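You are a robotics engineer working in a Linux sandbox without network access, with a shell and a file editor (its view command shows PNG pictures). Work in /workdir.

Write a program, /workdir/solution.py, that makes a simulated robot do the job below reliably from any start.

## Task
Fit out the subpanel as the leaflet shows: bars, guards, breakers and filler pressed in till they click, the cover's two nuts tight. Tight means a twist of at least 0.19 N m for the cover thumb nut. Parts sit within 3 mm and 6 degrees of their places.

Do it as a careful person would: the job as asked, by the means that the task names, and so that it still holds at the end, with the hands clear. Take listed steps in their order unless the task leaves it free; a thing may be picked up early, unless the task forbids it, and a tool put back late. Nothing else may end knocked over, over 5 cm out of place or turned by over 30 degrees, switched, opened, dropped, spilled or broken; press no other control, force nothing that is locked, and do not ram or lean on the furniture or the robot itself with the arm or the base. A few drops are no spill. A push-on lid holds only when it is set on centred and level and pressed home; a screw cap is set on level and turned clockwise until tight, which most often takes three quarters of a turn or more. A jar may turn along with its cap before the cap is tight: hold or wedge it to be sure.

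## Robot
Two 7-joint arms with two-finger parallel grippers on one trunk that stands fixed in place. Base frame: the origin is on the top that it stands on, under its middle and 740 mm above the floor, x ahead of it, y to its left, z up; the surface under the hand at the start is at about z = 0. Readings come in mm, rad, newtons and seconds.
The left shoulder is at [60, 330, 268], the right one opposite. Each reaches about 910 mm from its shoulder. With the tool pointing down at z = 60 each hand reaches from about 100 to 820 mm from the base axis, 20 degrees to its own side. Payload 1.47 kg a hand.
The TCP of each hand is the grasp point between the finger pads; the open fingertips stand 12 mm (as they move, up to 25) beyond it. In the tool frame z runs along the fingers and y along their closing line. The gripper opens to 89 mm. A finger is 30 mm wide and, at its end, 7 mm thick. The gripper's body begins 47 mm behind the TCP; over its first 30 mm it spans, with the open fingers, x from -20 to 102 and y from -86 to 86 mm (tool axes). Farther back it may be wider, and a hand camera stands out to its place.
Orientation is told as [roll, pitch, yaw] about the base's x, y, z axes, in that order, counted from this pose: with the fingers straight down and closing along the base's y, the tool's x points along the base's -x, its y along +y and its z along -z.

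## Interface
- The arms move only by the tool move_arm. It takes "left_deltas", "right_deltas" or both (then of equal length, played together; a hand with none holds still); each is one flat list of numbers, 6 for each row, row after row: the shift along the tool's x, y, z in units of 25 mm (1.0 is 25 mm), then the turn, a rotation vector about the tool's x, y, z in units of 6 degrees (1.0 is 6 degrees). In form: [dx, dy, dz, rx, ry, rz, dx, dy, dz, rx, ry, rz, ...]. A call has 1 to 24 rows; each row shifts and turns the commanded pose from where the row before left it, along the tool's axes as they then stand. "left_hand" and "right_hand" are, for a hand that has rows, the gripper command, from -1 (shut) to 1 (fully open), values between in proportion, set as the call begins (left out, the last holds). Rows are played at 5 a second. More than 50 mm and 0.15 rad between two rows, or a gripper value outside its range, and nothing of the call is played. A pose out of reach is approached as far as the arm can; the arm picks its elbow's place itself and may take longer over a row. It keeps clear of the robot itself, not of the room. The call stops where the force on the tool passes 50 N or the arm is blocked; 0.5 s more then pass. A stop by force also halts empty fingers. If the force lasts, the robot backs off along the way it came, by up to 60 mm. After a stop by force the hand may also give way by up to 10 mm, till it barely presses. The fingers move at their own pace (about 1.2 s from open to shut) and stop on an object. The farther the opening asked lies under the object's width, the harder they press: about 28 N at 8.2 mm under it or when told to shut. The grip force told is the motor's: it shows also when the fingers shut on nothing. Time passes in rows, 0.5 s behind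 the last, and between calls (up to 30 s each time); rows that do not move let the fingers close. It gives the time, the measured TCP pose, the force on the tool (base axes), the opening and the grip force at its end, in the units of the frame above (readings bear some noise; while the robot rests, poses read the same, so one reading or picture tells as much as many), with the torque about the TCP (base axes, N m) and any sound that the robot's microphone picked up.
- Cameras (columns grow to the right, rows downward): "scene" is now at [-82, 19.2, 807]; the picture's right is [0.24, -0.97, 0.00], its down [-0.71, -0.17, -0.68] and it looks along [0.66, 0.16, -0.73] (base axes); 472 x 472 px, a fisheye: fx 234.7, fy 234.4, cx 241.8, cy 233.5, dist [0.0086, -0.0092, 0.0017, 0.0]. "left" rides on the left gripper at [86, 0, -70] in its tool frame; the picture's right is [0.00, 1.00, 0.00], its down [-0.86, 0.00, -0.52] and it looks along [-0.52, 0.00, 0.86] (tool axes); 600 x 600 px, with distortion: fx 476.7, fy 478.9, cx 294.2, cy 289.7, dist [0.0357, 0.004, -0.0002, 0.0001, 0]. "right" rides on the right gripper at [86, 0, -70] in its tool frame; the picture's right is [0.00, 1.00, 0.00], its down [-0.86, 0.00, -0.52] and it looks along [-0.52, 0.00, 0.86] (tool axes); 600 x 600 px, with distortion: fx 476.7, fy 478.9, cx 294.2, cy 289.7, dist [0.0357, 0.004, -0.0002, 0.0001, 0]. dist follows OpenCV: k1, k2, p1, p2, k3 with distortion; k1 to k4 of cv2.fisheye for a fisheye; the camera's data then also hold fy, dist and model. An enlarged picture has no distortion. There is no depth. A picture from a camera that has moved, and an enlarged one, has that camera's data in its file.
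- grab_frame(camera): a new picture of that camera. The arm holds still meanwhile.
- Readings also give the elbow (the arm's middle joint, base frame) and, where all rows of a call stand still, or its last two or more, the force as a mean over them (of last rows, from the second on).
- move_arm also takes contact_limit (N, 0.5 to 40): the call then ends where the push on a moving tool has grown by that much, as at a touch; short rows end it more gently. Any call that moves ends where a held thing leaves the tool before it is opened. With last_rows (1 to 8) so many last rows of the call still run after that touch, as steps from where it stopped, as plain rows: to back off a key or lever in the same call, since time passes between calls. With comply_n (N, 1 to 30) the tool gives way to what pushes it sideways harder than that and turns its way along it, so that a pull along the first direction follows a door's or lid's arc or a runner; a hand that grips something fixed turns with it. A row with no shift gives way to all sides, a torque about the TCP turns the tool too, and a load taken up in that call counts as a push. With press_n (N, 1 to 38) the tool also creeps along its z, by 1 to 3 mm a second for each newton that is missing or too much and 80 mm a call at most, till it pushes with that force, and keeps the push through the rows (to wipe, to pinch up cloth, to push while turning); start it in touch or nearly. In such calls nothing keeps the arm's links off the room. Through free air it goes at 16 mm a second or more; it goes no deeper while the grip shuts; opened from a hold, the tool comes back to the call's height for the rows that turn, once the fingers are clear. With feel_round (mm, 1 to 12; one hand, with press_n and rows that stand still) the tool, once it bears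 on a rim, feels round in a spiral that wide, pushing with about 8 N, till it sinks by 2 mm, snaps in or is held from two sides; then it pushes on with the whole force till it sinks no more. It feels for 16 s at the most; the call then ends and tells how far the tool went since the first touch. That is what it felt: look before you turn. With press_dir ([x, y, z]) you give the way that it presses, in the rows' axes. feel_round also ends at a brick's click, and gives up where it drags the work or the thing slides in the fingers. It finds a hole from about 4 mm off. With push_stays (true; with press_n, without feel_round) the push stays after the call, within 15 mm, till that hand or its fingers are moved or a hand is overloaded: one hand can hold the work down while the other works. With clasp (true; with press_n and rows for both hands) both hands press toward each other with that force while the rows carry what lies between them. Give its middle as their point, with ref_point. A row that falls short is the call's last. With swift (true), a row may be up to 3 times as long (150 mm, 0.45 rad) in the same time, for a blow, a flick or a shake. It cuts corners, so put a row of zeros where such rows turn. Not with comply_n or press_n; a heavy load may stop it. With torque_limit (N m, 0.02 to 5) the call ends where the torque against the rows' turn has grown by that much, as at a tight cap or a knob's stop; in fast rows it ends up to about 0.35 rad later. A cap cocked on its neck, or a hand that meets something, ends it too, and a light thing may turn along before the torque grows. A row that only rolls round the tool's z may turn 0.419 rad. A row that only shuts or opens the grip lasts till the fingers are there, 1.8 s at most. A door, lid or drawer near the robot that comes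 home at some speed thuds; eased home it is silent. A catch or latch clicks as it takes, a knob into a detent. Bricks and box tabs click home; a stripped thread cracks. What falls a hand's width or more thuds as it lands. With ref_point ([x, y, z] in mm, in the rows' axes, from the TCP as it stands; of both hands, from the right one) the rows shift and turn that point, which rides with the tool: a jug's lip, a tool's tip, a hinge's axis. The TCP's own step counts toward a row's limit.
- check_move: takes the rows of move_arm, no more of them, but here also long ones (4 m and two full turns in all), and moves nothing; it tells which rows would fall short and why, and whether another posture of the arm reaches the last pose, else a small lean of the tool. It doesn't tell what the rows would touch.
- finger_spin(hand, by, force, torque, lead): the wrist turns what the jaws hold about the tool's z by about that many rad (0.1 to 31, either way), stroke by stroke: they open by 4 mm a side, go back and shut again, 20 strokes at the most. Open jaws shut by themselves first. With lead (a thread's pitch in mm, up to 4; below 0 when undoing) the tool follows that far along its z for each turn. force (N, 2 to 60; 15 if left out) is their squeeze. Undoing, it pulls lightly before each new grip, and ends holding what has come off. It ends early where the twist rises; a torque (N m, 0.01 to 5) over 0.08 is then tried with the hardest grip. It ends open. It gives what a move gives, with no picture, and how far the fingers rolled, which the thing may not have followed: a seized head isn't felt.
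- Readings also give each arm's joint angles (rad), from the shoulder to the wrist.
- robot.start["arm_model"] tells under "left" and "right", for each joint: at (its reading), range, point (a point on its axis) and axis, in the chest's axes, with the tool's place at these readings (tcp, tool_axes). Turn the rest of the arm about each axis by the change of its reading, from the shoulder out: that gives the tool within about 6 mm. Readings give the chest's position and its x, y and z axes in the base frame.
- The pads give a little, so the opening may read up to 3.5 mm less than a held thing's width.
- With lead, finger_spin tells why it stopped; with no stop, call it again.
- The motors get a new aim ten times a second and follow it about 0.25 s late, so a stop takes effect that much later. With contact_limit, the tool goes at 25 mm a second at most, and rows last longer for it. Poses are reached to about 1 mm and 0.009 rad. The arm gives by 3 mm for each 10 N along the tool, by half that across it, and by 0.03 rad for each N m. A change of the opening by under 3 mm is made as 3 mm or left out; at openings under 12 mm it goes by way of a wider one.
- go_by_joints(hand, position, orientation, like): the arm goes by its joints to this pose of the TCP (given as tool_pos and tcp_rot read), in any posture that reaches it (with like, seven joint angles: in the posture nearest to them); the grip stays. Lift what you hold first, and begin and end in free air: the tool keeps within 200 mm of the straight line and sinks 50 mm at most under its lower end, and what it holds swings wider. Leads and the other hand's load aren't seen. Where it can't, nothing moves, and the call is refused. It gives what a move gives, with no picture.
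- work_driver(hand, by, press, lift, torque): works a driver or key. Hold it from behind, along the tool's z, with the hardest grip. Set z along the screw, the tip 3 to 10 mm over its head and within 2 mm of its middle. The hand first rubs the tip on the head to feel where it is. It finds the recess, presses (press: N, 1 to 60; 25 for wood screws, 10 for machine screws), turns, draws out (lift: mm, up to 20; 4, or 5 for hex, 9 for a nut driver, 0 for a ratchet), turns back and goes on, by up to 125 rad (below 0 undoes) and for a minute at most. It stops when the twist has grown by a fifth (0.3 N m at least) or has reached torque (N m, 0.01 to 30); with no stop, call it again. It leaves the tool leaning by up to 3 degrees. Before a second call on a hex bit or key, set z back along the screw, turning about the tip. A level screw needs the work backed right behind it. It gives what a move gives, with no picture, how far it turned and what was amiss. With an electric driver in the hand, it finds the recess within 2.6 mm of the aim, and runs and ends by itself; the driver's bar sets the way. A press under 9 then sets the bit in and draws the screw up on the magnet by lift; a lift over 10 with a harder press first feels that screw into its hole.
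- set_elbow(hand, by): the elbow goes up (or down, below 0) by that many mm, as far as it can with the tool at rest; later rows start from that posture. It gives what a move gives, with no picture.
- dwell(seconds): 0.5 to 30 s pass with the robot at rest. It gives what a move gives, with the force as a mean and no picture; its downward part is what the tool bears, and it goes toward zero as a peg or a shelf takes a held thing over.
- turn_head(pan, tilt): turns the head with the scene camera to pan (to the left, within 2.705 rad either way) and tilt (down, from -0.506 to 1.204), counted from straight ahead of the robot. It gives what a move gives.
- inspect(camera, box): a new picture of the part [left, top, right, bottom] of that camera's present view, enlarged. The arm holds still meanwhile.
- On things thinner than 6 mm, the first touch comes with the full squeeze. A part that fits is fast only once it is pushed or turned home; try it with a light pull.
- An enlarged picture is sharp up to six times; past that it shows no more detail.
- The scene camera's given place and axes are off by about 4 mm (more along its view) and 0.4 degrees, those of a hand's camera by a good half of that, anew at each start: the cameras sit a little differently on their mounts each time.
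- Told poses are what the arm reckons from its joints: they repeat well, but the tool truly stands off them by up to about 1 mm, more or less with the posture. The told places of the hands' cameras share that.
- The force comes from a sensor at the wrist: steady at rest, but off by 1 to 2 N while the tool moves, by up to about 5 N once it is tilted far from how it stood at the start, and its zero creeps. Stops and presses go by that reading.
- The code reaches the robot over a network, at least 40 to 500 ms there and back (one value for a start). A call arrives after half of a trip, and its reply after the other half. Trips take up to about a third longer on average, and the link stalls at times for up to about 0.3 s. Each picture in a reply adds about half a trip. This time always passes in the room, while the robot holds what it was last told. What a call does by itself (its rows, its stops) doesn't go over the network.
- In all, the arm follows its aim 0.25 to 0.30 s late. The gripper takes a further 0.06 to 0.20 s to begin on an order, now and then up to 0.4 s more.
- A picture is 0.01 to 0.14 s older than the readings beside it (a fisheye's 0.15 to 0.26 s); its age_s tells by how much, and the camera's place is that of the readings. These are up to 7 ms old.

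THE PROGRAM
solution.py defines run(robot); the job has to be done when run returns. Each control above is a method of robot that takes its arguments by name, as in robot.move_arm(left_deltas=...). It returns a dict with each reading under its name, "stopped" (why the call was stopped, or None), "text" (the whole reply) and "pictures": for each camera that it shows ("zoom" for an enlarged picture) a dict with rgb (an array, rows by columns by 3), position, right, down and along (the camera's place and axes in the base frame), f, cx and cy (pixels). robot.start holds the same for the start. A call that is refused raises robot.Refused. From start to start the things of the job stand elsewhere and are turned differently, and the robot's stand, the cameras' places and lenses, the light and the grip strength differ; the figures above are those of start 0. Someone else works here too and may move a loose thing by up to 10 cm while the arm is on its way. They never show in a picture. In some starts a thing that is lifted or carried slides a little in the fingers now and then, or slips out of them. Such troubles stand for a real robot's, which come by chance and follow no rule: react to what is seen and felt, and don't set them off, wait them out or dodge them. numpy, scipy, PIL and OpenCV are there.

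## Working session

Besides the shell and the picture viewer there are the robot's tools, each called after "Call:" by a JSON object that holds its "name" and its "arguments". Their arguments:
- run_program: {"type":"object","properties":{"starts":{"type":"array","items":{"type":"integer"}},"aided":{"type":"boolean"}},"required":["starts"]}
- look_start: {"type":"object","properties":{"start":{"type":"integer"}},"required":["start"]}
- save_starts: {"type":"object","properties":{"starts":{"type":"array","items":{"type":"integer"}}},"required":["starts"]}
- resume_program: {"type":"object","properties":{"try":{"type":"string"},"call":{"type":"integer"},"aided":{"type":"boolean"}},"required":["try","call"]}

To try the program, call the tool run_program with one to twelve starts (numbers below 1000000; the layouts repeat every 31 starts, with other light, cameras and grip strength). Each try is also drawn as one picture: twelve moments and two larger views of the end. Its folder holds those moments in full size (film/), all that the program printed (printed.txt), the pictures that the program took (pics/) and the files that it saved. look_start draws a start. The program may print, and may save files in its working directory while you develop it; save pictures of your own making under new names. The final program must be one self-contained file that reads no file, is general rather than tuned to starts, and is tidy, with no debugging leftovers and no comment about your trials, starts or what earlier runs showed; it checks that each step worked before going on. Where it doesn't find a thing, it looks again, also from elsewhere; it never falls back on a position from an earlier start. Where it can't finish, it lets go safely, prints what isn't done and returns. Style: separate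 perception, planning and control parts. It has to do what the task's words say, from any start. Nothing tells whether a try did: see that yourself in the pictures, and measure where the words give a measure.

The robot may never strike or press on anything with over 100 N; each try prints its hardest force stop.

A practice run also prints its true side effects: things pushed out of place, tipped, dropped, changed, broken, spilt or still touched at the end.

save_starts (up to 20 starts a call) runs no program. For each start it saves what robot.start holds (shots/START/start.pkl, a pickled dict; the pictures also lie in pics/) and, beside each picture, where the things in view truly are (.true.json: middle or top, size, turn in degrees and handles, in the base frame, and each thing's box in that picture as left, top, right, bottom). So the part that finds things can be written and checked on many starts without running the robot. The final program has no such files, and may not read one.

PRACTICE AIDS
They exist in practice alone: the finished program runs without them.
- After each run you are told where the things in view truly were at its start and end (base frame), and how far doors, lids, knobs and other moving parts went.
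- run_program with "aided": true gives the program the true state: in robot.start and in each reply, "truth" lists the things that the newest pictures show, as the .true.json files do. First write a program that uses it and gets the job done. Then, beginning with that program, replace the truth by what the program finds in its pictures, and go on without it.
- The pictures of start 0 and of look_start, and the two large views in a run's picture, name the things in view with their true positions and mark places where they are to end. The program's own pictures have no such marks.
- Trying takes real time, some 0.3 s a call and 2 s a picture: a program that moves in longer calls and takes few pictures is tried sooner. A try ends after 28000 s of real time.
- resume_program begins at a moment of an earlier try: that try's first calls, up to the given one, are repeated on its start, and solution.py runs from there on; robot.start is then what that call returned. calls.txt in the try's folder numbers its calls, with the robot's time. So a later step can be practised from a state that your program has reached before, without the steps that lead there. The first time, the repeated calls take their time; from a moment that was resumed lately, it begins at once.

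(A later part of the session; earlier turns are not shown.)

```bash
cd /workdir && cat src/g_control.py src/h_scout.py
```

```text
# =============================================================================
# Control: the arms' moves, grips and pictures
# =============================================================================


GIVE = 0.55  # how far the arm gives, in mm for each newton


class Setback(Exception):
    """Something went otherwise than planned; where is the spot that needs a new look, if any."""

    def __init__(self, reason, where=None):
        super().__init__(reason)
        self.where = where


class Arm:
    def __init__(self, robot, side):
        self.robot, self.side = robot, side
        self.mount, self.calibrated = np.eye(4), False
        self.base = np.array(robot.start["arm_model"][side]["point"][0][:2])
        self.clicked, self.tare = False, np.zeros(3)
        self._note(robot.start)
        self.aim = self.tool  # the commanded pose, from which the rows of a move count

    def _note(self, reply):
        def reading(name):
            return reply[f"{self.side}_{name}"]
        self.tool = tool_pose(reading("tool_pos"), reading("tcp_rot"))
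        self.joints, self.width = np.array(reading("joint angles")), reading("width")
        self.force, self.torque = np.array(reading("ft_force")), np.array(reading("torque"))
        self.stopped, self.text = reply["stopped"] or "", reply["text"]
        self.clicked |= "snap" in str(reply.get("heard"))

    def _call(self, control, **arguments):
        try:
            self._note(getattr(self.robot, control)(**arguments))
        except self.robot.Refused as refusal:
            self.stopped = ""
            raise Setback(f"the robot refused a move: {refusal}") from None

    def _play(self, rows, width=None, **options):
        if width is not None:
            options[f"{self.side}_hand"] = float(np.clip(2 * width / WIDEST - 1, -1, 1))
        options = {name: value for name, value in options.items() if value is not None}
        self._call("move_arm", **{f"{self.side}_deltas": np.ravel(rows).tolist()}, **options)

    def _rows(self, goal, step, swing=0.1):
        """Rows that lead straight to a pose."""
        change = inverse(self.aim) @ goal
        twist = rotvec(change)
        count = max(1, math.ceil(max(norm(change[:3, 3]) / step, norm(twist) / swing)))
        return [[*Rotation.from_rotvec(-twist * k / count).apply(change[:3, 3] / count / 25), *(twist / count / (6 * DEG))]
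                for k in range(count)]

    def _check_arrival(self, goal):
        miss = norm(self.tool[:3, 3] - goal[:3, 3])
        self.aim = goal if miss < 3 and not self.stopped else self.tool
        if self.stopped:
            raise Setback(self.stopped, self.tool[:3, 3])
        if miss > 8:
            raise Setback(f"a move fell short by {miss:.0f} mm")

    def _verdict(self, goal):
        try:
            return self.robot.check_move(**{f"{self.side}_deltas": np.ravel(self._rows(goal, 100, 0.5)).tolist()})["text"]
        except self.robot.Refused:
            return ""

    def can_reach(self, goal):
        """Whether the robot would go straight to this pose."""
        return "every row is in reach" in self._verdict(goal)

    def can_take(self, goal):
        """Whether the robot has any posture for this pose."""
        return "no clear posture" not in self._verdict(goal)

    def line(self, goal, step=25.0, touch=None, width=None):
        """Goes straight to a pose. With touch, it stops where it meets so many newtons, and tells whether it did."""
        rows = self._rows(goal, step)
        for k in range(0, len(rows), 24):
            self._play(rows[k:k + 24], width, contact_limit=touch)
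            if self.stopped:
                break
        if touch and "as much as was asked" in self.stopped:
            way = unit(goal[:3, 3] - self.aim[:3, 3])
            self.aim = pose(self.aim[:3, 3] + way * (way @ (self.tool[:3, 3] - self.aim[:3, 3])), goal[:3, :3])
            return True
        self._check_arrival(goal)
        return False

    def rise(self, by, **options):
        return self.line(raised(self.aim, by), **options)

    def sink(self, goal, width=None):
        """Sinks through what should be free air."""
        if self.line(goal, 5, 8, width):
            self.rise(30)
            raise Setback("something is in the way", goal[:3, 3])

    def swing(self, goal, joints):
        """Goes by the joints to a pose, in the posture nearest to these angles; failing that, straight."""
        try:
            self._call("go_by_joints", hand=self.side, position=goal[:3, 3].tolist(), orientation=tool_angles(goal), like=joints.tolist())
        except Setback:
            if not self.can_reach(goal):
                raise
            self.line(goal)
        self._check_arrival(goal)

    def grip(self, width):
        self._play([[0] * 6], width)

    def settle(self, goal):
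        """Goes to a pose, and makes up for what the readings show it to be off sideways."""
        self.line(goal)
        for _ in range(2):
            miss = (goal - self.tool)[:2, 3]
            if norm(miss) > 0.3:
                self.line(shift(*miss) @ self.aim)

    def press(self, forces):
        """Leans on what the tool touches with each of these forces in turn, straight down, till it clicks."""
        outward = np.append(unit(self.tool[:2, 3] - self.base), 0)
        give = GIVE * (np.eye(3) + 0.35 * (np.outer(outward, Z) + np.outer(Z, outward)))
        for force in forces:
            if not self.clicked:
                goal = pose(-give @ (force * Z - self.force + self.tare)) @ self.aim
                self._play(self._rows(goal, 3))
                self.aim = self.tool if self.stopped else goal
        self.line(pose(self.tool[:3, 3], self.aim[:3, :3]), 10)

    def touch(self, goal, step, force):
        """Goes slowly toward a pose till it meets something; tells whether it did."""
        self.tare, self.clicked = self.force, False
        return self.line(goal, step, force)

    def spin(self, by, **options):
        self._call("finger_spin", hand=self.side, by=by, **options)
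        self.aim = self.tool

    def picture(self, box=(5, 5, 595, 595)):
        reply = self.robot.inspect(camera=self.side, box=[int(value) for value in box])
        return View(reply["pictures"]["zoom"], self.side, self.mount)


class Body:
    """Both arms, moved one at a time along planned routes."""

    def __init__(self, robot, planner):
        self.planner, self.arms = planner, {side: Arm(robot, side) for side in planner.arms}
        self.load = None  # a thing in the working hand, with its pose in the tool's frame

    def parking(self, side):
        base = self.planner.arms[side].base
        return hanging((base[0], base[1] + math.copysign(500, base[1]), 380), math.copysign(math.pi / 2, base[1]))

    def park(self, arm):
        if norm(arm.tool[:3, 3] - self.parking(arm.side)[:3, 3]) > 30:
            self.planner.refused[:] = [entry for entry in self.planner.refused if entry[1][2, 3] < 370]
            self.travel(arm, self.parking(arm.side))

    def use(self, side):
        """This arm, with the other out of its way."""
        for arm in self.arms.values():
            if arm.side != side:
                self.park(arm)
        return self.arms[side]

    def travel(self, arm, goal, may_rise=True):
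        """Brings the tool to a free place straight over a pose that it can reach from there."""
        route = self.planner.route(arm.side, arm.aim, arm.joints, goal, arm.width, self.load, may_rise)
        if route and route.lift[2, 3] > arm.aim[2, 3] + 1:
            try:
                arm.line(route.lift)
            except Setback:
                if arm.stopped:
                    raise
                return self.travel(arm, goal, False)
        try:
            if route is None:
                raise Setback("there is no route")
            for waypoint in route.waypoints:
                arm.swing(*waypoint)
            if arm.aim[2, 3] > goal[2, 3] + 1 and not arm.can_reach(goal):
                raise Setback("a pose is out of reach")
        except Setback as setback:
            if setback.where is None:
                self.planner.refused.append((arm.side, goal))
            raise

# =============================================================================
# Looking: where to point the cameras, and when
# =============================================================================


@functools.cache
def finger_shape(width):
    return Shape(fingers(width) + hand(width)[:2], piece=100.0)


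class Scout:
    def __init__(self, body):
        self.body, self.planner, self.world = body, body.planner, body.planner.world

    def view(self, arm, *box):
        """A picture, with all that is known to hide things in it."""
        view, load = arm.picture(*box), self.body.load
        view.blockers = [(finger_shape(round(arm.width)), view.tool)] + [(t.kind.shape, t.pose) for t in self.world.things if not t.loose]
        if load:
            view.blockers.append((load.kind.shape, view.tool @ load.pose))
        return view

    def closer(self, arm, view, point, reach=80.0):
        """An enlarged picture of what lies within reach of a point."""
        half = np.clip(reach * view.f / apply(inverse(view.pose), point)[2], 50, 295)
        middle = np.clip(view.project(point), half + 2, 598 - half)
        return self.view(arm, (*(middle - half), *(middle + half)))

    def aim(self, point, distance, sides=None, choose=lambda tools: tools, **options):
        """Points a hand's camera at a spot, and gives that arm."""
        for side in sides or self.planner.nearest_sides(point):
            for tool in choose(self.planner.viewpoints(side, point, distance, self.body.arms[side].joints, **options))[:3]:
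                try:
                    arm = self.body.use(side)
                    self.body.travel(arm, tool)
                    if arm.aim[2, 3] > tool[2, 3] + 1:
                        arm.line(tool)
                    if arm.width < WIDEST - 5:
                        arm.grip(WIDEST)
                    return arm
                except Setback:
                    continue
        raise Setback("no camera gets a view of the place")

    def sweep(self):
        """Finders for pictures from high over the whole table."""
        for arm in self.body.arms.values():
            arm.rise(max(0, 420 - arm.aim[2, 3]))
        finders = []
        for side, headings in (("right", (35, -10)), ("left", (-75, -25, 25, 65, 105))):
            arm = self.body.use(side)
            for angle in np.multiply(headings, DEG):
                tool = hanging((0, 0, 0), angle, 0.5434)
                eye = apply(flat(*self.planner.arms[side].base, angle), (400, 0, 540))
                try:
                    self.body.travel(arm, pose(eye - (tool @ CAMERA)[:3, 3]) @ tool)
                    finders.append(self.world.read(self.view(arm)))
                except Setback:
                    continue
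        return finders

    def survey(self):
        """Finds the box, the leaflet and the cover, and notes where else something stands."""
        world, finders = self.world, self.sweep()
        world.box = world.find_large(BOX, finders)
        if not world.box:
            raise Setback("the subpanel isn't in sight")
        world.find_large(LEAFLET, finders, world.box.pose @ shift(y=300))
        world.find_large(COVER, finders)
        for finder in finders:
            world.update(finder)

    def calibrate(self, side):
        """Measures how a hand's camera sits on its mount, by the box as seen from several sides."""
        arm, world, views = self.body.arms[side], self.world, []
        if arm.calibrated:
            return

        def most_different(tools):
            return sorted(tools, key=lambda tool: -min((norm(rotvec(inverse(view.tool) @ tool)) for view in views), default=0))
        for tilt in (0.0, 0.5, 0.2, 0.55):
            try:
                self.aim(apply(world.box.pose, (0, 0, 30)), 340, [side], most_different, tilts=(tilt,))
                views.append(self.view(arm))
            except Setback:
                continue
        if len(views) < 2:
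            raise Setback("the box can't be seen from enough sides")
        change, mount, match = calibrate(views, [world.box] + world.fitted)
        if match.support < 0.2:
            raise Setback("the box doesn't look as expected")
        if not any(other.calibrated for other in self.body.arms.values()):
            world.box.pose = change @ world.box.pose
        arm.mount, arm.calibrated = mount, True

    def look(self, point, distance=330.0, doubted=()):
        """Brings what is known round a spot up to date, finding the doubted things anew; gives the arm and its picture."""
        sides = [side for side in self.planner.nearest_sides(point) if self.planner.viewpoints(side, point, distance, np.zeros(7))]
        if not sides:
            raise Setback("no camera gets a view of the place")
        self.calibrate(sides[0])
        arm = self.aim(point, distance, sides)
        view = self.view(arm)
        self.world.things[:] = [thing for thing in self.world.things if thing not in doubted]
        self.world.update(self.world.read(view), functools.partial(self.closer, arm, view))
        return arm, view

    def explore(self, enough):
        """Looks where parts may lie, till enough() is true."""
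        visited = []
        while not enough() and len(visited) < 25:
            spot = self.world.unexplored(visited)
            if spot is None:
                break
            visited.append(spot)
            try:
                self.look(spot, 380)
            except Setback:
                continue
        return enough()

    def search(self, kind):
        """Looks for a part that isn't where it was: first nearby, then over the whole table again."""
        if not self.explore(lambda: self.world.of_kind(kind)):
            self.world.forget(self.world.box.middle, math.inf)
            for finder in self.sweep():
                self.world.update(finder)
            if not self.explore(lambda: self.world.of_kind(kind)):
                raise Setback("the part isn't in sight")

    def review(self, point):
        """A new look round a spot where something went amiss, and a close one at each part there."""
        world, point = self.world, np.append(point[:2], 10)
        covers = [thing for thing in world.of_kind(COVER) if norm(thing.middle - point) < 120]
        arm, view = self.look(point, 480 if covers else 330, covers)
        for thing in [t for t in world.things if t.loose and t.kind in PARTS and norm(t.middle - point) < 70 and world.on_mat(t)]:
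            kind = thing.kind
            finder = world.enlarged(self.closer(arm, view, thing.middle, kind.radius + 20), thing)
            found = finder.identify(finder.view.project(thing.middle), PARTS, [(kind, kind.rest_of(thing.pose))])
            merit, seen = max([finder.rate(kind, thing.pose)] + [(found[0] - 0.02, found[1])] * bool(found), key=first)
            thing.kind, thing.pose = seen.kind, seen.pose
            if merit < 0.1:
                world.things.remove(thing)

    def confirm(self, arm, thing):
        """From just over a thing: its pose as this arm sees it, or None if it lies so differently that a new plan is due."""
        kind, view = thing.kind, self.view(arm)
        merit, change = fit_lying(view, kind, thing.pose, 6)
        if merit < 0.55:
            merit, change = max((merit + 0.05, change), fit_lying(view, kind, thing.pose, 20), key=first)
        flipped = False
        for flip in kind.flips:
            other, more = fit_lying(view, kind, change @ thing.pose @ flip, 3)
            if other > merit + 0.015:
                merit, change, flipped, thing.pose = other, more @ change, True, thing.pose @ flip
        if merit < 0.42:
            raise Setback("the part has moved", thing.middle)
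        seen, moved = change @ thing.pose, norm(apply(change @ thing.pose - thing.pose, kind.shape.corners)).max()
        thing.pose = flat(*(seen[:2, 3] - thing.pose[:2, 3]), 0) @ pose(thing.pose[:3, 3], (flat(0, 0, rotvec(change)[2]) @ thing.pose)[:3, :3])
        thing.kind = Finder(view, self.world.mats[arm.side]).best_sort(kind, seen, 6)
        return None if flipped or moved > 12 or thing.kind is not kind else seen

    def locate(self, arm, thing, seat):
        """How far a thing that was let go stands off its seat; its pose is brought up to date."""
        kind = thing.kind
        spread = (0.4, 0.4, 3, 0.003, 0.003, 1e-4) if kind is NUT else (2, 2, 3, 3 / kind.radius, 3 / kind.radius, 2 / kind.radius)
        change, match = fit_near(self.view(arm), [Thing(kind, seat)], apply(seat, kind.middle), spread, 8)
        if match.support < 0.3:
            return math.inf
        thing.pose = change @ thing.pose
        return norm(apply(change @ seat - seat, kind.shape.corners)).max()
```

```bash
cd /workdir && cat src/i_handling.py src/j_job.py; cat dev/hook.py dev/build.py dev/lib.py dev/lg.sh dev/t_plan.py dev/ed.py
```

```text
# =============================================================================
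# Handling: taking a part, setting it down, and fitting it
# =============================================================================


FORCES = (12, 22, 31, 39, 46)  # the steps by which a push grows till a part clicks
TIGHT = 0.26  # the twist for a nut, in N m: well over the 0.19 asked


class Handler:
    """Carries out one planned move of one thing."""

    def __init__(self, scout, thing, move):
        self.scout, self.body, self.world = scout, scout.body, scout.world
        self.thing, self.kind, self.move = thing, thing.kind, move
        self.arm = self.body.use(move.side)

    def pick(self):
        """Takes the thing; or leaves it and says no, if it lies otherwise than the plan supposed."""
        arm, thing, grip, opening = self.arm, self.thing, self.move.grip, self.move.opening
        self.body.travel(arm, thing.pose @ grip.tool)
        tips = apply(thing.pose @ grip.tool, gripper_points(opening)[0])
        height = apply(thing.pose, self.kind.shape.corners)[:, 2].max() + 10 - tips[:, 2].min()
        arm.sink(raised(thing.pose @ grip.tool, height), opening)
        if abs(arm.width - opening) > 3:
            arm.grip(opening)
        seen = self.scout.confirm(arm, thing)
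        if seen is None:
            return False
        arm.line(raised(seen @ grip.tool, height))
        arm.sink(seen @ grip.tool)
        arm.grip(max(0, grip.width - 12))
        if not self.holds():
            arm.grip(opening)
            arm.rise(height)
            raise Setback("the fingers didn't shut on the part", thing.middle)
        self.world.things.remove(thing)
        self.body.load = Thing(self.kind, inverse(grip.tool))
        return True

    def holds(self):
        return -4.5 < self.arm.width - self.move.grip.width < 2.5

    def hover(self, goal):
        """Brings the load just over all that is near its goal, and sees how it sits in the fingers.

        Gives the picture, the height, and how far the load has slid: infinite if it can't be made out.
        """
        arm, load = self.arm, self.body.load
        tool = goal @ inverse(load.pose)
        height = max(12, 6 - Relief(self.world).over(apply(tool, swept(load)), 6).min())
        if norm(arm.aim[:2, 3] - tool[:2, 3]) > 15 or norm(rotvec(inverse(arm.aim) @ tool)) > 0.4:
            self.body.travel(arm, tool)
        arm.sink(raised(tool, height))
        if not self.holds():
            raise Setback("the part has left the fingers", arm.tool[:3, 3])
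        view = self.scout.view(arm)
        for reach in (6, 15):
            held, match = fit_in_hand(view, self.kind, load.pose, reach)
            if match.support > 0.4:
                slide, load.pose = norm(apply(held - load.pose, self.kind.shape.corners)).max(), held
                return view, height, slide
        return view, height, math.inf

    def let_go(self, opening, T):
        self.thing, self.body.load = Thing(self.kind, T), None
        self.world.things.append(self.thing)
        self.arm.grip(opening)

    def set_down(self, goal):
        arm = self.arm
        seen = self.hover(goal)[2] < math.inf
        tool = goal @ inverse(self.body.load.pose)
        if seen:
            arm.sink(raised(tool, 6))
        arm.touch(raised(tool, -3), 1.5, 3)
        self.let_go(self.move.opening, goal)
        arm.rise(15, step=5)

    def put_back(self):
        """After a setback: gets the hand empty, with its load back where it came from. Tells whether it was still held."""
        self.arm.grip(max(0, self.move.grip.width - 12))
        if not self.holds():
            self.body.load = None
            self.world.forget(self.arm.tool[:3, 3], 150)
            return False
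        self.set_down(self.thing.pose)
        return True

    def fit(self):
        """Sets the load on its seat and makes it fast there."""
        arm = self.arm
        for miss in ((0, 0), (0, 0), (1.2, 0), (-1.2, 0), (0, 1.2), (0, -1.2)):
            seat, above = self.set_on_seat(miss)
            if seat is not None and self.make_fast(seat):
                self.thing.loose, self.thing.pose = False, self.move.goal
                self.world.fitted.append(self.thing)
                return
            if not self.body.load:
                break
            arm.rise(above[2, 3] - arm.aim[2, 3], step=8)
        raise Setback("the part doesn't go home")

    def set_on_seat(self, miss):
        """Lowers the load till it rests. Gives the seat's pose as this arm sees it (None if the load stays high) and the pose above."""
        arm, world, goal = self.arm, self.world, self.move.goal
        view, height, slide = self.hover(goal)
        if slide > 6:
            view, height, slide = self.hover(goal)
        if slide == math.inf:
            raise Setback("the part can't be made out between the fingers")
        seat = fit_box(view, [world.box] + world.fitted, goal[:3, 3])[0] @ goal
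        tool = shift(*miss) @ seat @ inverse(self.body.load.pose)
        arm.settle(raised(tool, height))
        arm.touch(raised(tool, -3), 3, 4)
        return seat if arm.tool[2, 3] - tool[2, 3] < (10 if self.kind is NUT else 4.5) else None, raised(tool, height)

    def make_fast(self, seat):
        """Tells whether the part has gone home; if not, it may still be held."""
        arm, kind = self.arm, self.kind
        if kind is NUT:
            return self.screw_down(seat)
        if kind is COVER:
            self.release()
            return self.scout.locate(arm, self.thing, seat) < 6
        if kind in BARS or kind is GUARD:  # these would slide in the fingers under the whole push
            arm.press(FORCES[:1])
            self.release()
            if not (arm.clicked or self.press_on_top(seat)):
                self.scout.locate(arm, self.thing, seat)
        else:
            arm.press(FORCES)
            if arm.clicked:
                self.release()
        return arm.clicked

    def release(self):
        self.let_go(self.move.grip.width + 6, self.move.goal)
        self.arm.rise(22, step=8)

    def press_on_top(self, seat):
        arm = self.arm
        top = hanging(apply(seat, (0, 0, self.kind.shape.high[2] + fingertip(0))), heading(arm.aim[:, 0]))
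        arm.grip(0)
        arm.line(raised(top, 6))
        arm.touch(raised(top, -3), 1.5, 3)
        arm.press(FORCES)
        arm.rise(15, step=8)
        return arm.clicked

    def screw_down(self, seat):
        arm, width = self.arm, self.move.grip.width
        self.let_go(width + 8, self.move.goal)
        arm.settle(hanging(apply(seat, (0, 0, 9.5 + fingertip(width))), heading(arm.aim[:, 0])))
        for _ in range(6):
            arm.spin(31, force=15, torque=TIGHT, lead=1.0)
            if arm.stopped:
                break
        tight = "torque asked for" in arm.stopped
        arm.rise(22, step=8)
        return self.scout.locate(arm, self.thing, seat) < 2.5 and tight

# =============================================================================
# The job: fetch each part, turn it upright where need be, and fit it
# =============================================================================


class Job:
    def __init__(self, robot):
        feet = [Thing(COLUMN, shift(*model["point"][0][:2]), False) for model in map(robot.start["arm_model"].get, ("left", "right"))]
        self.world = World(feet + [Thing(MAST, shift(), False)])
        self.planner = Planner(robot.start, self.world)
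        self.body = Body(robot, self.planner)
        self.scout = Scout(self.body)
        self.todo = leaflet_steps()

    def prepare(self):
        self.scout.survey()
        self.scout.calibrate("left")
        wanted = Counter(step.kind for step in self.todo)
        self.scout.explore(lambda: all(len(self.world.of_kind(kind)) >= count for kind, count in wanted.items()))

    def work(self):
        while self.todo:
            self.do(self.todo[0])
            self.todo.pop(0)

    def leave(self):
        for arm in self.body.arms.values():
            try:
                self.body.park(arm)
            except Setback as setback:
                print(f"The {arm.side} arm stays where it is: {setback}")
        for step in self.todo:
            print(f"Not done: {step.name}")

    def do(self, step):
        """Works at one step till its part is fast."""
        doubt, setbacks, fitted = None, 0, len(self.world.fitted)
        self.planner.refused.clear()
        for _ in range(24):
            try:
                spot, doubt = doubt, None
                if spot is not None:
                    self.scout.review(spot)
                self.advance(step)
            except Setback as setback:
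                print(f"{step.name}: {setback}")
                doubt, setbacks = setback.where, setbacks + 1
            if len(self.world.fitted) > fitted:
                return
            if setbacks > 6 or self.body.load:
                break
        raise Setback(f"giving up on the {step.name}")

    def advance(self, step):
        """Makes one move with the step's part."""
        self.scout.search(step.kind)
        thing, move = self.choose(step)
        self.scout.calibrate(move.side)
        handler = Handler(self.scout, thing, move)
        if not handler.pick():
            return
        try:
            handler.fit() if move.final else handler.set_down(move.goal)
        except Setback as setback:
            if self.body.load and not handler.put_back():
                raise Setback("the part slipped out of the fingers", handler.arm.tool[:3, 3]) from setback
            raise

    def choose(self, step):
        """A part for the step, and the best planned move with it whose poses the robot can take."""
        kind = step.kind
        for thing in sorted(self.world.of_kind(kind), key=lambda t: norm(t.middle - self.world.box.middle) + 1000 * (kind.rest_of(t.pose) > 0)):
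            for move in itertools.islice(self.planner.moves(thing, step), 12):
                arm = self.body.use(move.side)
                beyond = [T @ move.grip.tool for T in (thing.pose, move.goal) if not arm.can_take(T @ move.grip.tool)]
                if not beyond:
                    return thing, move
                self.planner.refused += [(move.side, tool) for tool in beyond]
        raise Setback("there is no way to take the part", thing.middle)


def run(robot):
    job = Job(robot)
    try:
        job.prepare()
        job.work()
    except Setback as setback:
        print(f"Stopped: {setback}")
    finally:
        job.leave()

# ---------------- development hooks (never in the final file)
import pickle,time,base64,zlib,os
np.set_printoptions(precision=2,suppress=True,linewidth=200)
_log=open('log.txt','w'); _G=dict(n=0,clock=0,truth={},t0=time.time(),job=None)
def LOG(*a): print(f"[{_G['n']} {_G['clock']:.0f}s {time.time()-_G['t0']:.0f}]",*a,file=_log,flush=True)
def SAY(*a): LOG(*a); _print(*a)
_print=print
def print(*a,**k):
    if 'file' not in k: LOG('PRINT',*a)
    _print(*a,**k)
def six(T): return np.append(T[:3,3],rotvec(T)/DEG)
class Spy:
    def __init__(s,r): s._r=r; s.start=r.start; s.Refused=r.Refused
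    def __getattr__(s,name):
        f=getattr(s._r,name)
        def g(**k):
            _G['n']+=1
            t0=time.time()
            try: rep=f(**k)
            except s._r.Refused as e: LOG('  REFUSED',name,str(e)[:150],{a:np.array(v) for a,v in k.items() if a in('position','like')},[a.joints for a in _G['job'].body.arms.values() if a.side==k.get('hand')]); raise
            e=_G.setdefault('T',{}).setdefault(name,[0,0]); e[0]+=1; e[1]+=time.time()-t0
            _G['clock']=rep.get('clock',_G['clock'])
            t=rep.get('truth')
            if t:
                _G['truth']=t['things'] if isinstance(t,dict) else t
                _G.setdefault('all',{}).update({(o['name'],tuple(o['centre'])):o for o in _G['truth']})
            side=k.get('hand') or ('left' if 'left_deltas' in k else 'right')
            if name=='check_move':
                if 'every row' not in rep['text'] and 'another posture' not in rep['text']: LOG('  check',rep['text'][:200].replace('\n',' '))
            elif name!='inspect':
                extra={a:v for a,v in rep.items() if not a.startswith(('left_','right_','chest','head','stop')) and 'joints allow' not in a and a not in('text','pictures','truth','clock','arm_model') and v is not None}
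                opts={a:v for a,v in k.items() if not a.endswith('deltas') and a not in('hand','position','orientation','like','press_dir')}
                if opts or extra or rep['stopped'] or norm(np.array(rep[side+'_ft_force']))>6:
                    LOG('  ',name,side[0],{a:round(v,2) if isinstance(v,float) else v for a,v in opts.items()},'p',np.array(rep[side+'_tool_pos']),'F',np.array(rep[side+'_ft_force']),'M',np.array(rep[side+'_torque']),'w',rep[side+'_width'],extra or '',(rep['stopped'] or '')[:90])
            return rep
        return g
def draw_match(tag,match):
    views=list({id(t[0]):t[0] for t in match.terms}.values())
    for j,v in enumerate(views):
        im=cv2.resize((255*(v.rgb/255.)**0.65).astype('uint8'),None,fx=1.5,fy=1.5,interpolation=cv2.INTER_CUBIC)
        for (view,sh,place),e,fit in zip(match.terms,match.edges,getattr(match,'fits',[])):
            if view is not v: continue
            T=place(match.x); i=e.index
            a=(v.pixels(apply(T,sh.middle[i]-0.4*sh.half[i]))+.5)*1.5-.5; b=(v.pixels(apply(T,sh.middle[i]+0.4*sh.half[i]))+.5)*1.5-.5
            for p,q,f in zip(a,b,fit): cv2.line(im,tuple((p*16).astype(int)),tuple((q*16).astype(int)),(0,255,255) if f>0.4 else (255,60,200),1,cv2.LINE_AA,4)
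        cv2.imwrite(f"o{_G['n']:04d}_{tag}{j or ''}.jpg",im[...,::-1],[1,80])
def keep(tag,view,**k):
    pickle.dump(dict(png=cv2.imencode('.png',view.rgb)[1],f=view.f,centre=view.centre,told=view.told,pose=view.pose,camera=view.camera,
        things=[(t.kind.name,t.pose,t.loose) for t in _G['job'].world.things],width=_G['job'].body.arms[view.camera].width,truth=_G['truth'],**k),open(f"k{_G['n']:04d}_{tag}.pkl",'wb'))
def wrapf(name,after,owner=None):
    f=getattr(owner,name) if owner else globals()[name]
    def g(*a,**k):
        r=f(*a,**k); after(r,*a,**k); return r
    if owner: setattr(owner,name,g)
    else: globals()[name]=g
def _hand(r,view,kind,held,reach):
    LOG(' in hand',kind.name,six(shift(z=-15)@r[0]@inverse(held)@shift(z=15)),'sup %.2f seen %.0f'%(r[1].support,r[1].seen),r[1].doubt[:3]); draw_match('hand',r[1]); keep('hand',view,kind=kind.name,held=held)
wrapf('fit_in_hand',_hand)
def _box(r,view,things,about): LOG(' box fit',r[1].x*[1,1,1,1e3,1e3,1e3],'sup %.2f seen %.0f'%(r[1].support,r[1].seen)); draw_match('box',r[1])
wrapf('fit_box',_box)
def _cal(r,views,things): LOG(' calib',r[2].x*[1,1,1e3,1,1,1,1e3,1e3,1e3],'sup %.2f'%r[2].support,len(views),r[2].doubt[:6]); draw_match('cal',r[2])
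wrapf('calibrate',_cal)
def _near(r,view,things,about,spread,reach):
    if things[0].kind is not BOX:
        kind=things[0].kind; LOG(' pregrasp',kind.name,r[1].x*[1,1,1,1/DEG,1/DEG,1/DEG],'sup %.2f seen %.0f'%(r[1].support,r[1].seen)); 
        if _G.get('pre')!=_G['n']: _G['pre']=_G['n']; draw_match('pre',r[1]); keep('pre',view,kind=kind.name,T=things[0].pose)
wrapf('fit_near',_near)
def _id(r,finder,at,kinds,*a,**k):
    LOG(' identify',r and '%.2f %s rest %d'%(r[0],r[1].kind.name,r[1].kind.rest_of(r[1].pose)),finder.view.ground(at,10)[:2]); keep('id',finder.view,at=at,mat=finder.mat,found=r and (r[0],r[1].kind.name,r[1].pose))
wrapf('identify',_id,Finder)
def _rv(r,s,point): LOG(' reviewed',point,[(t.kind.name,t.kind.rest_of(t.pose),t.middle) for t in s.world.things if t.loose and norm(t.middle-point)<200],[(o['name'],o['centre'],o['tilt']) for o in _G['truth'] if norm(np.array(o['centre'])-point)<200])
wrapf('review',_rv,Scout)
def _loc(r,s,arm,thing,seat): LOG(' located',thing.kind.name,'%.1f'%r)
wrapf('locate',_loc,Scout)
def _cf(r,s,arm,thing):
    if r is None: LOG(' REPLAN',thing.kind.name)
wrapf('confirm',_cf,Scout)
def _lean(T): return math.degrees(math.atan2(T[2,0],-T[2,2]))
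_pick=Handler.pick
def pick(s):
    thing,m=s.thing,s.move
    LOG('MOVE',thing.kind.name,m.side,'from',thing.middle,'r%d'%thing.kind.rest_of(thing.pose),'final' if m.final else 'rest %d'%thing.kind.rest_of(m.goal),'lean %.0f>%.0f w %.0f/%.0f'%(_lean(thing.pose@m.grip.tool),_lean(m.goal@m.grip.tool),m.grip.width,m.opening),'to',m.goal[:3,3]); return _pick(s)
Handler.pick=pick
def _on(r,s,miss): LOG(' TOUCH',(s.arm.tool@s.body.load.pose-(s.move.goal if r[0] is None else r[0]))[:3,3],'HIGH' if r[0] is None else '',s.arm.clicked)
wrapf('set_on_seat',_on,Handler)
_arr=Arm._check_arrival
def arr(s,goal):
    e=s.tool[:3,3]-goal[:3,3]; _G.setdefault('E',[]).append((_G['n'],*e,*rotvec(pose(rotation=s.tool[:3,:3]@goal[:3,:3].T))/DEG))
    if norm(e)>2: LOG('  MISS',e,'F',s.force,s.text[:300].replace('\n',' | ') if norm(e)>6 else '')
    return _arr(s,goal)
Arm._check_arrival=arr
KINDS={k.name:k for k in PARTS+[BOX,COVER,LEAFLET,COLUMN,MAST]}
def state(job,robot):
    w=job.world
    return dict(things=[(t.kind.name,t.pose,t.loose,t in w.fitted) for t in w.things],maps=[np.packbits(m) for m in(w.clear,w.strange,w.table)],mats=w.mats,todo=len(job.todo),refused=job.planner.refused,
        arms={k:(a.mount,a.calibrated,a.aim) for k,a in job.body.arms.items()},start={k:v for k,v in robot.start.items() if k in('arm_model','chest position')},n=_G['n'])
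def restore(job,d):
    w=job.world; w.things[:]=[Thing(KINDS[n],T,l) for n,T,l,_ in d['things']]; w.fitted=[t for t,e in zip(w.things,d['things']) if e[3]]; w.box=[t for t in w.things if t.kind is BOX][0]
    w.clear,w.strange,w.table=[np.unpackbits(m).reshape(w.clear.shape)>0 for m in d['maps']]; w.mats=d['mats']; job.todo=job.todo[len(job.todo)-d['todo']:]; job.planner.refused=d['refused']
    if hasattr(job,'body'):
        for k,a in job.body.arms.items(): a.mount,a.calibrated,aim=d['arms'][k]; a.aim=aim if norm(aim[:3,3]-a.tool[:3,3])<3 else a.tool
_adv=Job.advance
def advance(s,step,*a):
    LOG('STEP',step.name); pickle.dump(state(s,_G['robot']),open(f"s{_G['n']:04d}.pkl",'wb')); return _adv(s,step,*a)
Job.advance=advance
RESUME=None
def run(robot):
    d=RESUME and pickle.loads(zlib.decompress(base64.b64decode(RESUME)))
    robot=_G['robot']=Spy(robot)
    if d: robot.start={**robot.start,**d['start']}; _G['n']=d['n']
    job=_G['job']=Job(robot)
    try:
        if d: restore(job,d)
        else: job.prepare()
        job.work()
    except Setback as e: print('Stopped:',e)
    finally:
        if job.world.box: pickle.dump(state(job,robot),open('end.pkl','wb'))
        job.leave()
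        np.save('E.npy',np.array(_G.get('E',[]))); LOG('END',{k:(v[0],round(v[1]/v[0],1)) for k,v in _G.get('T',{}).items()},'cpu %.0f'%time.process_time()); _print('left',len(job.todo),'calls',_G['n'],'clock',_G['clock'],'real %.0f'%(time.time()-_G['t0']))
"""build.py [final | dev [state.pkl] [extra.py]]"""
import sys,glob,zlib,base64,ast
s=''.join(open(f).read() for f in sorted(glob.glob('/workdir/src/*.py')))
if sys.argv[1]!='final':
    s+=open('/workdir/dev/hook.py').read()
    for a in sys.argv[2:]:
        s+='\nRESUME=%r\n'%base64.b64encode(zlib.compress(open(a,'rb').read())).decode() if a.endswith('.pkl') else open(a).read()
ast.parse(s); open('/workdir/solution.py','w').write(s)
import glob,pickle,sys,os,time
sys.path.insert(0,'/workdir/dev')
def load_src(g,upto='z'):
    for f in sorted(glob.glob('/workdir/src/*.py')):
        if os.path.basename(f)[0]<=upto: exec(compile(open(f).read(),f,'exec'),g)
load_src(globals(),os.environ.get('UPTO','z'))
np.set_printoptions(precision=2,suppress=True,linewidth=200)
def pk(path): return pickle.load(open(path,'rb'))[0]
def overlay(view,items,scale=1,gamma=0.7,crop=None,img=None):
    """items: (shape, shape->camera pose[,colour])"""
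    im=(255*(view.rgb/255.)**gamma).astype('uint8') if img is None else img
    im=cv2.resize(im,None,fx=scale,fy=scale,interpolation=cv2.INTER_CUBIC)
    for it in items:
        sh,T=it[:2]; col=it[2] if len(it)>2 else (0,255,255)
        i=sh.visible(inverse(T)[:3,3])
        i=i[~view.blocked(apply(view.pose@T,sh.middle[i]))]
        a=(view.pixels(apply(T,sh.middle[i]-0.55*sh.half[i]))+.5)*scale-.5; b=(view.pixels(apply(T,sh.middle[i]+0.55*sh.half[i]))+.5)*scale-.5
        for p,q in zip(a,b):
            if max(abs(p).max(),abs(q).max())<2e4: cv2.line(im,tuple((p*16).astype(int)),tuple((q*16).astype(int)),col,1,cv2.LINE_AA,4)
    if crop is not None:
        x0,y0,x1,y1=[int(max(0,v*scale)) for v in crop]; im=im[y0:y1,x0:x1]
    return im
def sheet(ims,out='/tmp/m.png',cols=3,size=None):
    from PIL import Image
    size=size or max(max(i.shape[:2]) for i in ims)
    W=Image.new('RGB',(size*min(cols,len(ims)),size*((len(ims)+cols-1)//cols)))
    for k,a in enumerate(ims):
        if a.size==0: continue
        im=Image.fromarray(np.ascontiguousarray(a)); s=size/max(im.size)
        if abs(s-1)>1e-3: im=im.resize((max(1,int(im.size[0]*s)),max(1,int(im.size[1]*s))),Image.LANCZOS)
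        W.paste(im,(size*(k%cols),size*(k//cols)))
    W.save(out)
def text(im,s,y=12):
    im=np.ascontiguousarray(im); cv2.putText(im,s,(3,y),0,0.42,(0,0,0),3); cv2.putText(im,s,(3,y),0,0.42,(255,255,0),1); return im
def edge_offsets(match,shape,names=None,minn=3):
    """per model edge, the 3d displacement which the pictures ask for"""
    rows={}
    for e,(view,sh,place) in zip(match.edges,match.terms):
        if sh is not shape or not len(e.at): continue
        T=place(match.x); J=np.stack([(e.moved(T@pose(a*0.01))-e.moved(T))*100 for a in np.eye(3)],1)
        like=e.likeness(e.moved(T),0.5); k=like.argmax(1)
        for i in range(len(k)):
            if like[i,k[i]]>0.1: rows.setdefault(int(sh.edge[e.index[i],0]),[]).append((J[i],e.offset[i,k[i]]-e.moved(T)[i],1/(0.1+e.pixel[i])))
    for n,r in sorted(rows.items()):
        if len(r)<minn: continue
        J=np.array([a[0] for a in r]);o=np.array([a[1] for a in r]);w=np.array([a[2] for a in r])
        ww=w.copy()
        for _ in range(8):
            d=np.linalg.solve((J*ww[:,None]**2).T@J+np.eye(3)*1.0,(J*ww[:,None]**2).T@o); ww=w/np.sqrt(1+((J@d-o)/0.15)**2)
        m=shape.edge[:,0]==n; mid=shape.middle[m].mean(0); ax=np.abs(shape.half[m][0]).argmax()
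        print('xyz'[ax],'mid',mid,'len %.0f'%(2*norm(shape.half[m]).sum()),'n',len(r),'d',d,'rms %.2f'%np.median(np.abs(J@d-o)))
KINDS={k.name:k for k in PARTS+[BOX,COVER,LEAFLET,COLUMN,MAST]}
def load_state(path):
    d=pickle.load(open(path,'rb')); w=World([Thing(KINDS[n],T,l) for n,T,l,_ in d['things']]); w.fitted=[t for t,e in zip(w.things,d['things']) if e[3]]; w.box=[t for t in w.things if t.kind is BOX][0]
    w.clear,w.strange,w.table=[np.unpackbits(m).reshape(w.clear.shape)>0 for m in d['maps']]; w.mats=d['mats']
    P=Planner(d['start'],w); P.refused=d['refused']; return w,P,leaflet_steps()[-d['todo']:],d
def draw_world(w):
    im=np.zeros(w.clear.shape+(3,),np.uint8); im[w.table]=(70,70,70); im[w.clear]=(60,120,60); im[w.strange]=(255,0,0)
    for th in w.things:
        for so in th.kind.shape.solids: stamp(im,apply(th.pose,so),(255,255,0) if th.loose else (150,150,255))
    return im[::-1,::-1].copy()
def load_view(path):
    d=pickle.load(open(path,'rb')); T=d['told']
    v=View(dict(rgb=cv2.imdecode(d['png'],1),f=d['f'],cx=d['centre'][0],cy=d['centre'][1],right=T[:3,0],down=T[:3,1],along=T[:3,2],position=T[:3,3]),d['camera'],inverse(T)@d['pose'])
    v.blockers=[(finger_shape(round(d['width'])),v.tool)]+[(KINDS[n].shape,T) for n,T,l in d['things'] if not l]
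    return v,d
def lean(T): return math.degrees(math.atan2(T[2,0],-T[2,2]))
def crop_on(v,kind,T,margin=8,items=None,size=400):
    px=v.project(apply(T,kind.shape.corners)); c=(px.min(0)+px.max(0))/2; h=(px.max(0)-px.min(0)).max()/2+margin
    return overlay(v,[(kind.shape,inverse(v.pose)@T)] if items is None else items,size/2/h,crop=(*(c-h),*(c+h)))
def dump_pose(v,d): return d['T'] if 'T' in d else v.tool@d['held']
import json
def run_of(i): return sorted(glob.glob(f'/workdir/runs/02[356]_start{i}'))[-1]
def pic_views(run,n=None):
    out=[]
    for f in sorted(glob.glob(run+'/pics/*_zoom.json'))[:n]:
        j=json.load(open(f)); j['rgb']=cv2.imread(f[:-5]+'.png')[...,::-1].copy(); v=View(j); v.blockers=[(finger_shape(89),v.tool),(COLUMN.shape,shift(60,330)),(COLUMN.shape,shift(60,-330)),(MAST.shape,shift())]; out.append(v)
    return out
def truth_of(i):
    out={}
    for f in glob.glob(f'/workdir/shots/{i}/pics/*.true.json'):
        t=json.load(open(f))
        for o in (t['things'] if isinstance(t,dict) else t): out[o['name'],tuple(o['centre'])]=o
    return list(out.values())
#!/bin/bash
# lg.sh run [pattern]: compact log
grep -v "contact_limit': 8\|_hand': " runs/$1/log.txt | sed 's/stopped in row \([0-9]*\) (left hand): the force on the tool changed.*/TOUCH/; s/move_arm //; s/  */ /g' | grep -E "${2:-.}" | cut -c1-${3:-260}
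import sys; sys.path.insert(0,'/workdir/dev')
from lib import *
def posture(P,m,T,w,th):
    q,c=P.reach(m.side,T@m.grip.tool,Relief(w,th),m.opening); return '^' if abs(q[0,4])>1.8 else ''
def simulate(w,P,steps):
    out=[]; n=0
    for step in steps:
        c=w.of_kind(step.kind)
        if not c: out.append('no '+step.name); continue
        th=min(c,key=lambda t:norm(t.middle-w.box.middle)); t0=time.process_time(); d=[]; at=th.middle
        for _ in range(5):
            m=next(P.moves(th,step),None)
            if m is None: d.append('FAIL(%d,%d r%d)'%(*th.middle[:2],th.kind.rest_of(th.pose))); break
            n+=1; a=('' if m.side=='left' else 'R')+posture(P,m,th.pose,w,th)
            if m.final: d.append(a+'F'+posture(P,m,m.goal,w,th)); break
            d.append('%s%d:%.0f>%.0f/w%.0f'%(a,th.kind.rest_of(m.goal),lean(th.pose@m.grip.tool),lean(m.goal@m.grip.tool),m.grip.width)); th.pose=m.goal
        th.pose=w.box.pose@step.seat; th.loose=False; w.clear|=(norm(CELLS-at[:2])<th.kind.radius*(0.8 if th.kind is COVER else 1))&w.table
        dt=time.process_time()-t0
        if d[-1]!='F' or len(d)>2 or dt>8 or '^' in d[0] or 'R' in d[0]: out.append(step.kind.name[:8].split()[0]+'['+' '.join(d)+']'+('%.0fs'%dt if dt>8 else ''))
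    return out+['moves %d'%n]
if __name__=='__main__':
  for f in sys.argv[1:]:
    t0=time.process_time(); w,P,steps,_=load_state(f'states/L{f}.pkl' if f.isdigit() else f); print(f,*simulate(w,P,steps),'%.0fs'%(time.process_time()-t0),flush=True)
def sub(f,a,b):
    f=f if '/' in f else [x for x in __import__('glob').glob('/workdir/src/*.py') if x.split('/')[-1].startswith(f)][0]
    s=open(f).read(); assert s.count(a)==1,(f,s.count(a),a); open(f,'w').write(s.replace(a,b))
def between(f,a,z,b):
    """replaces from a up to (not including) z; z None: to the end"""
    f=f if '/' in f else [x for x in __import__('glob').glob('/workdir/src/*.py') if x.split('/')[-1].startswith(f)][0]
    s=open(f).read(); assert s.count(a)==1,(f,s.count(a),a); i=s.index(a); j=len(s) if z is None else s.index(z,i+len(a)); open(f,'w').write(s[:i]+b+s[j:])
```

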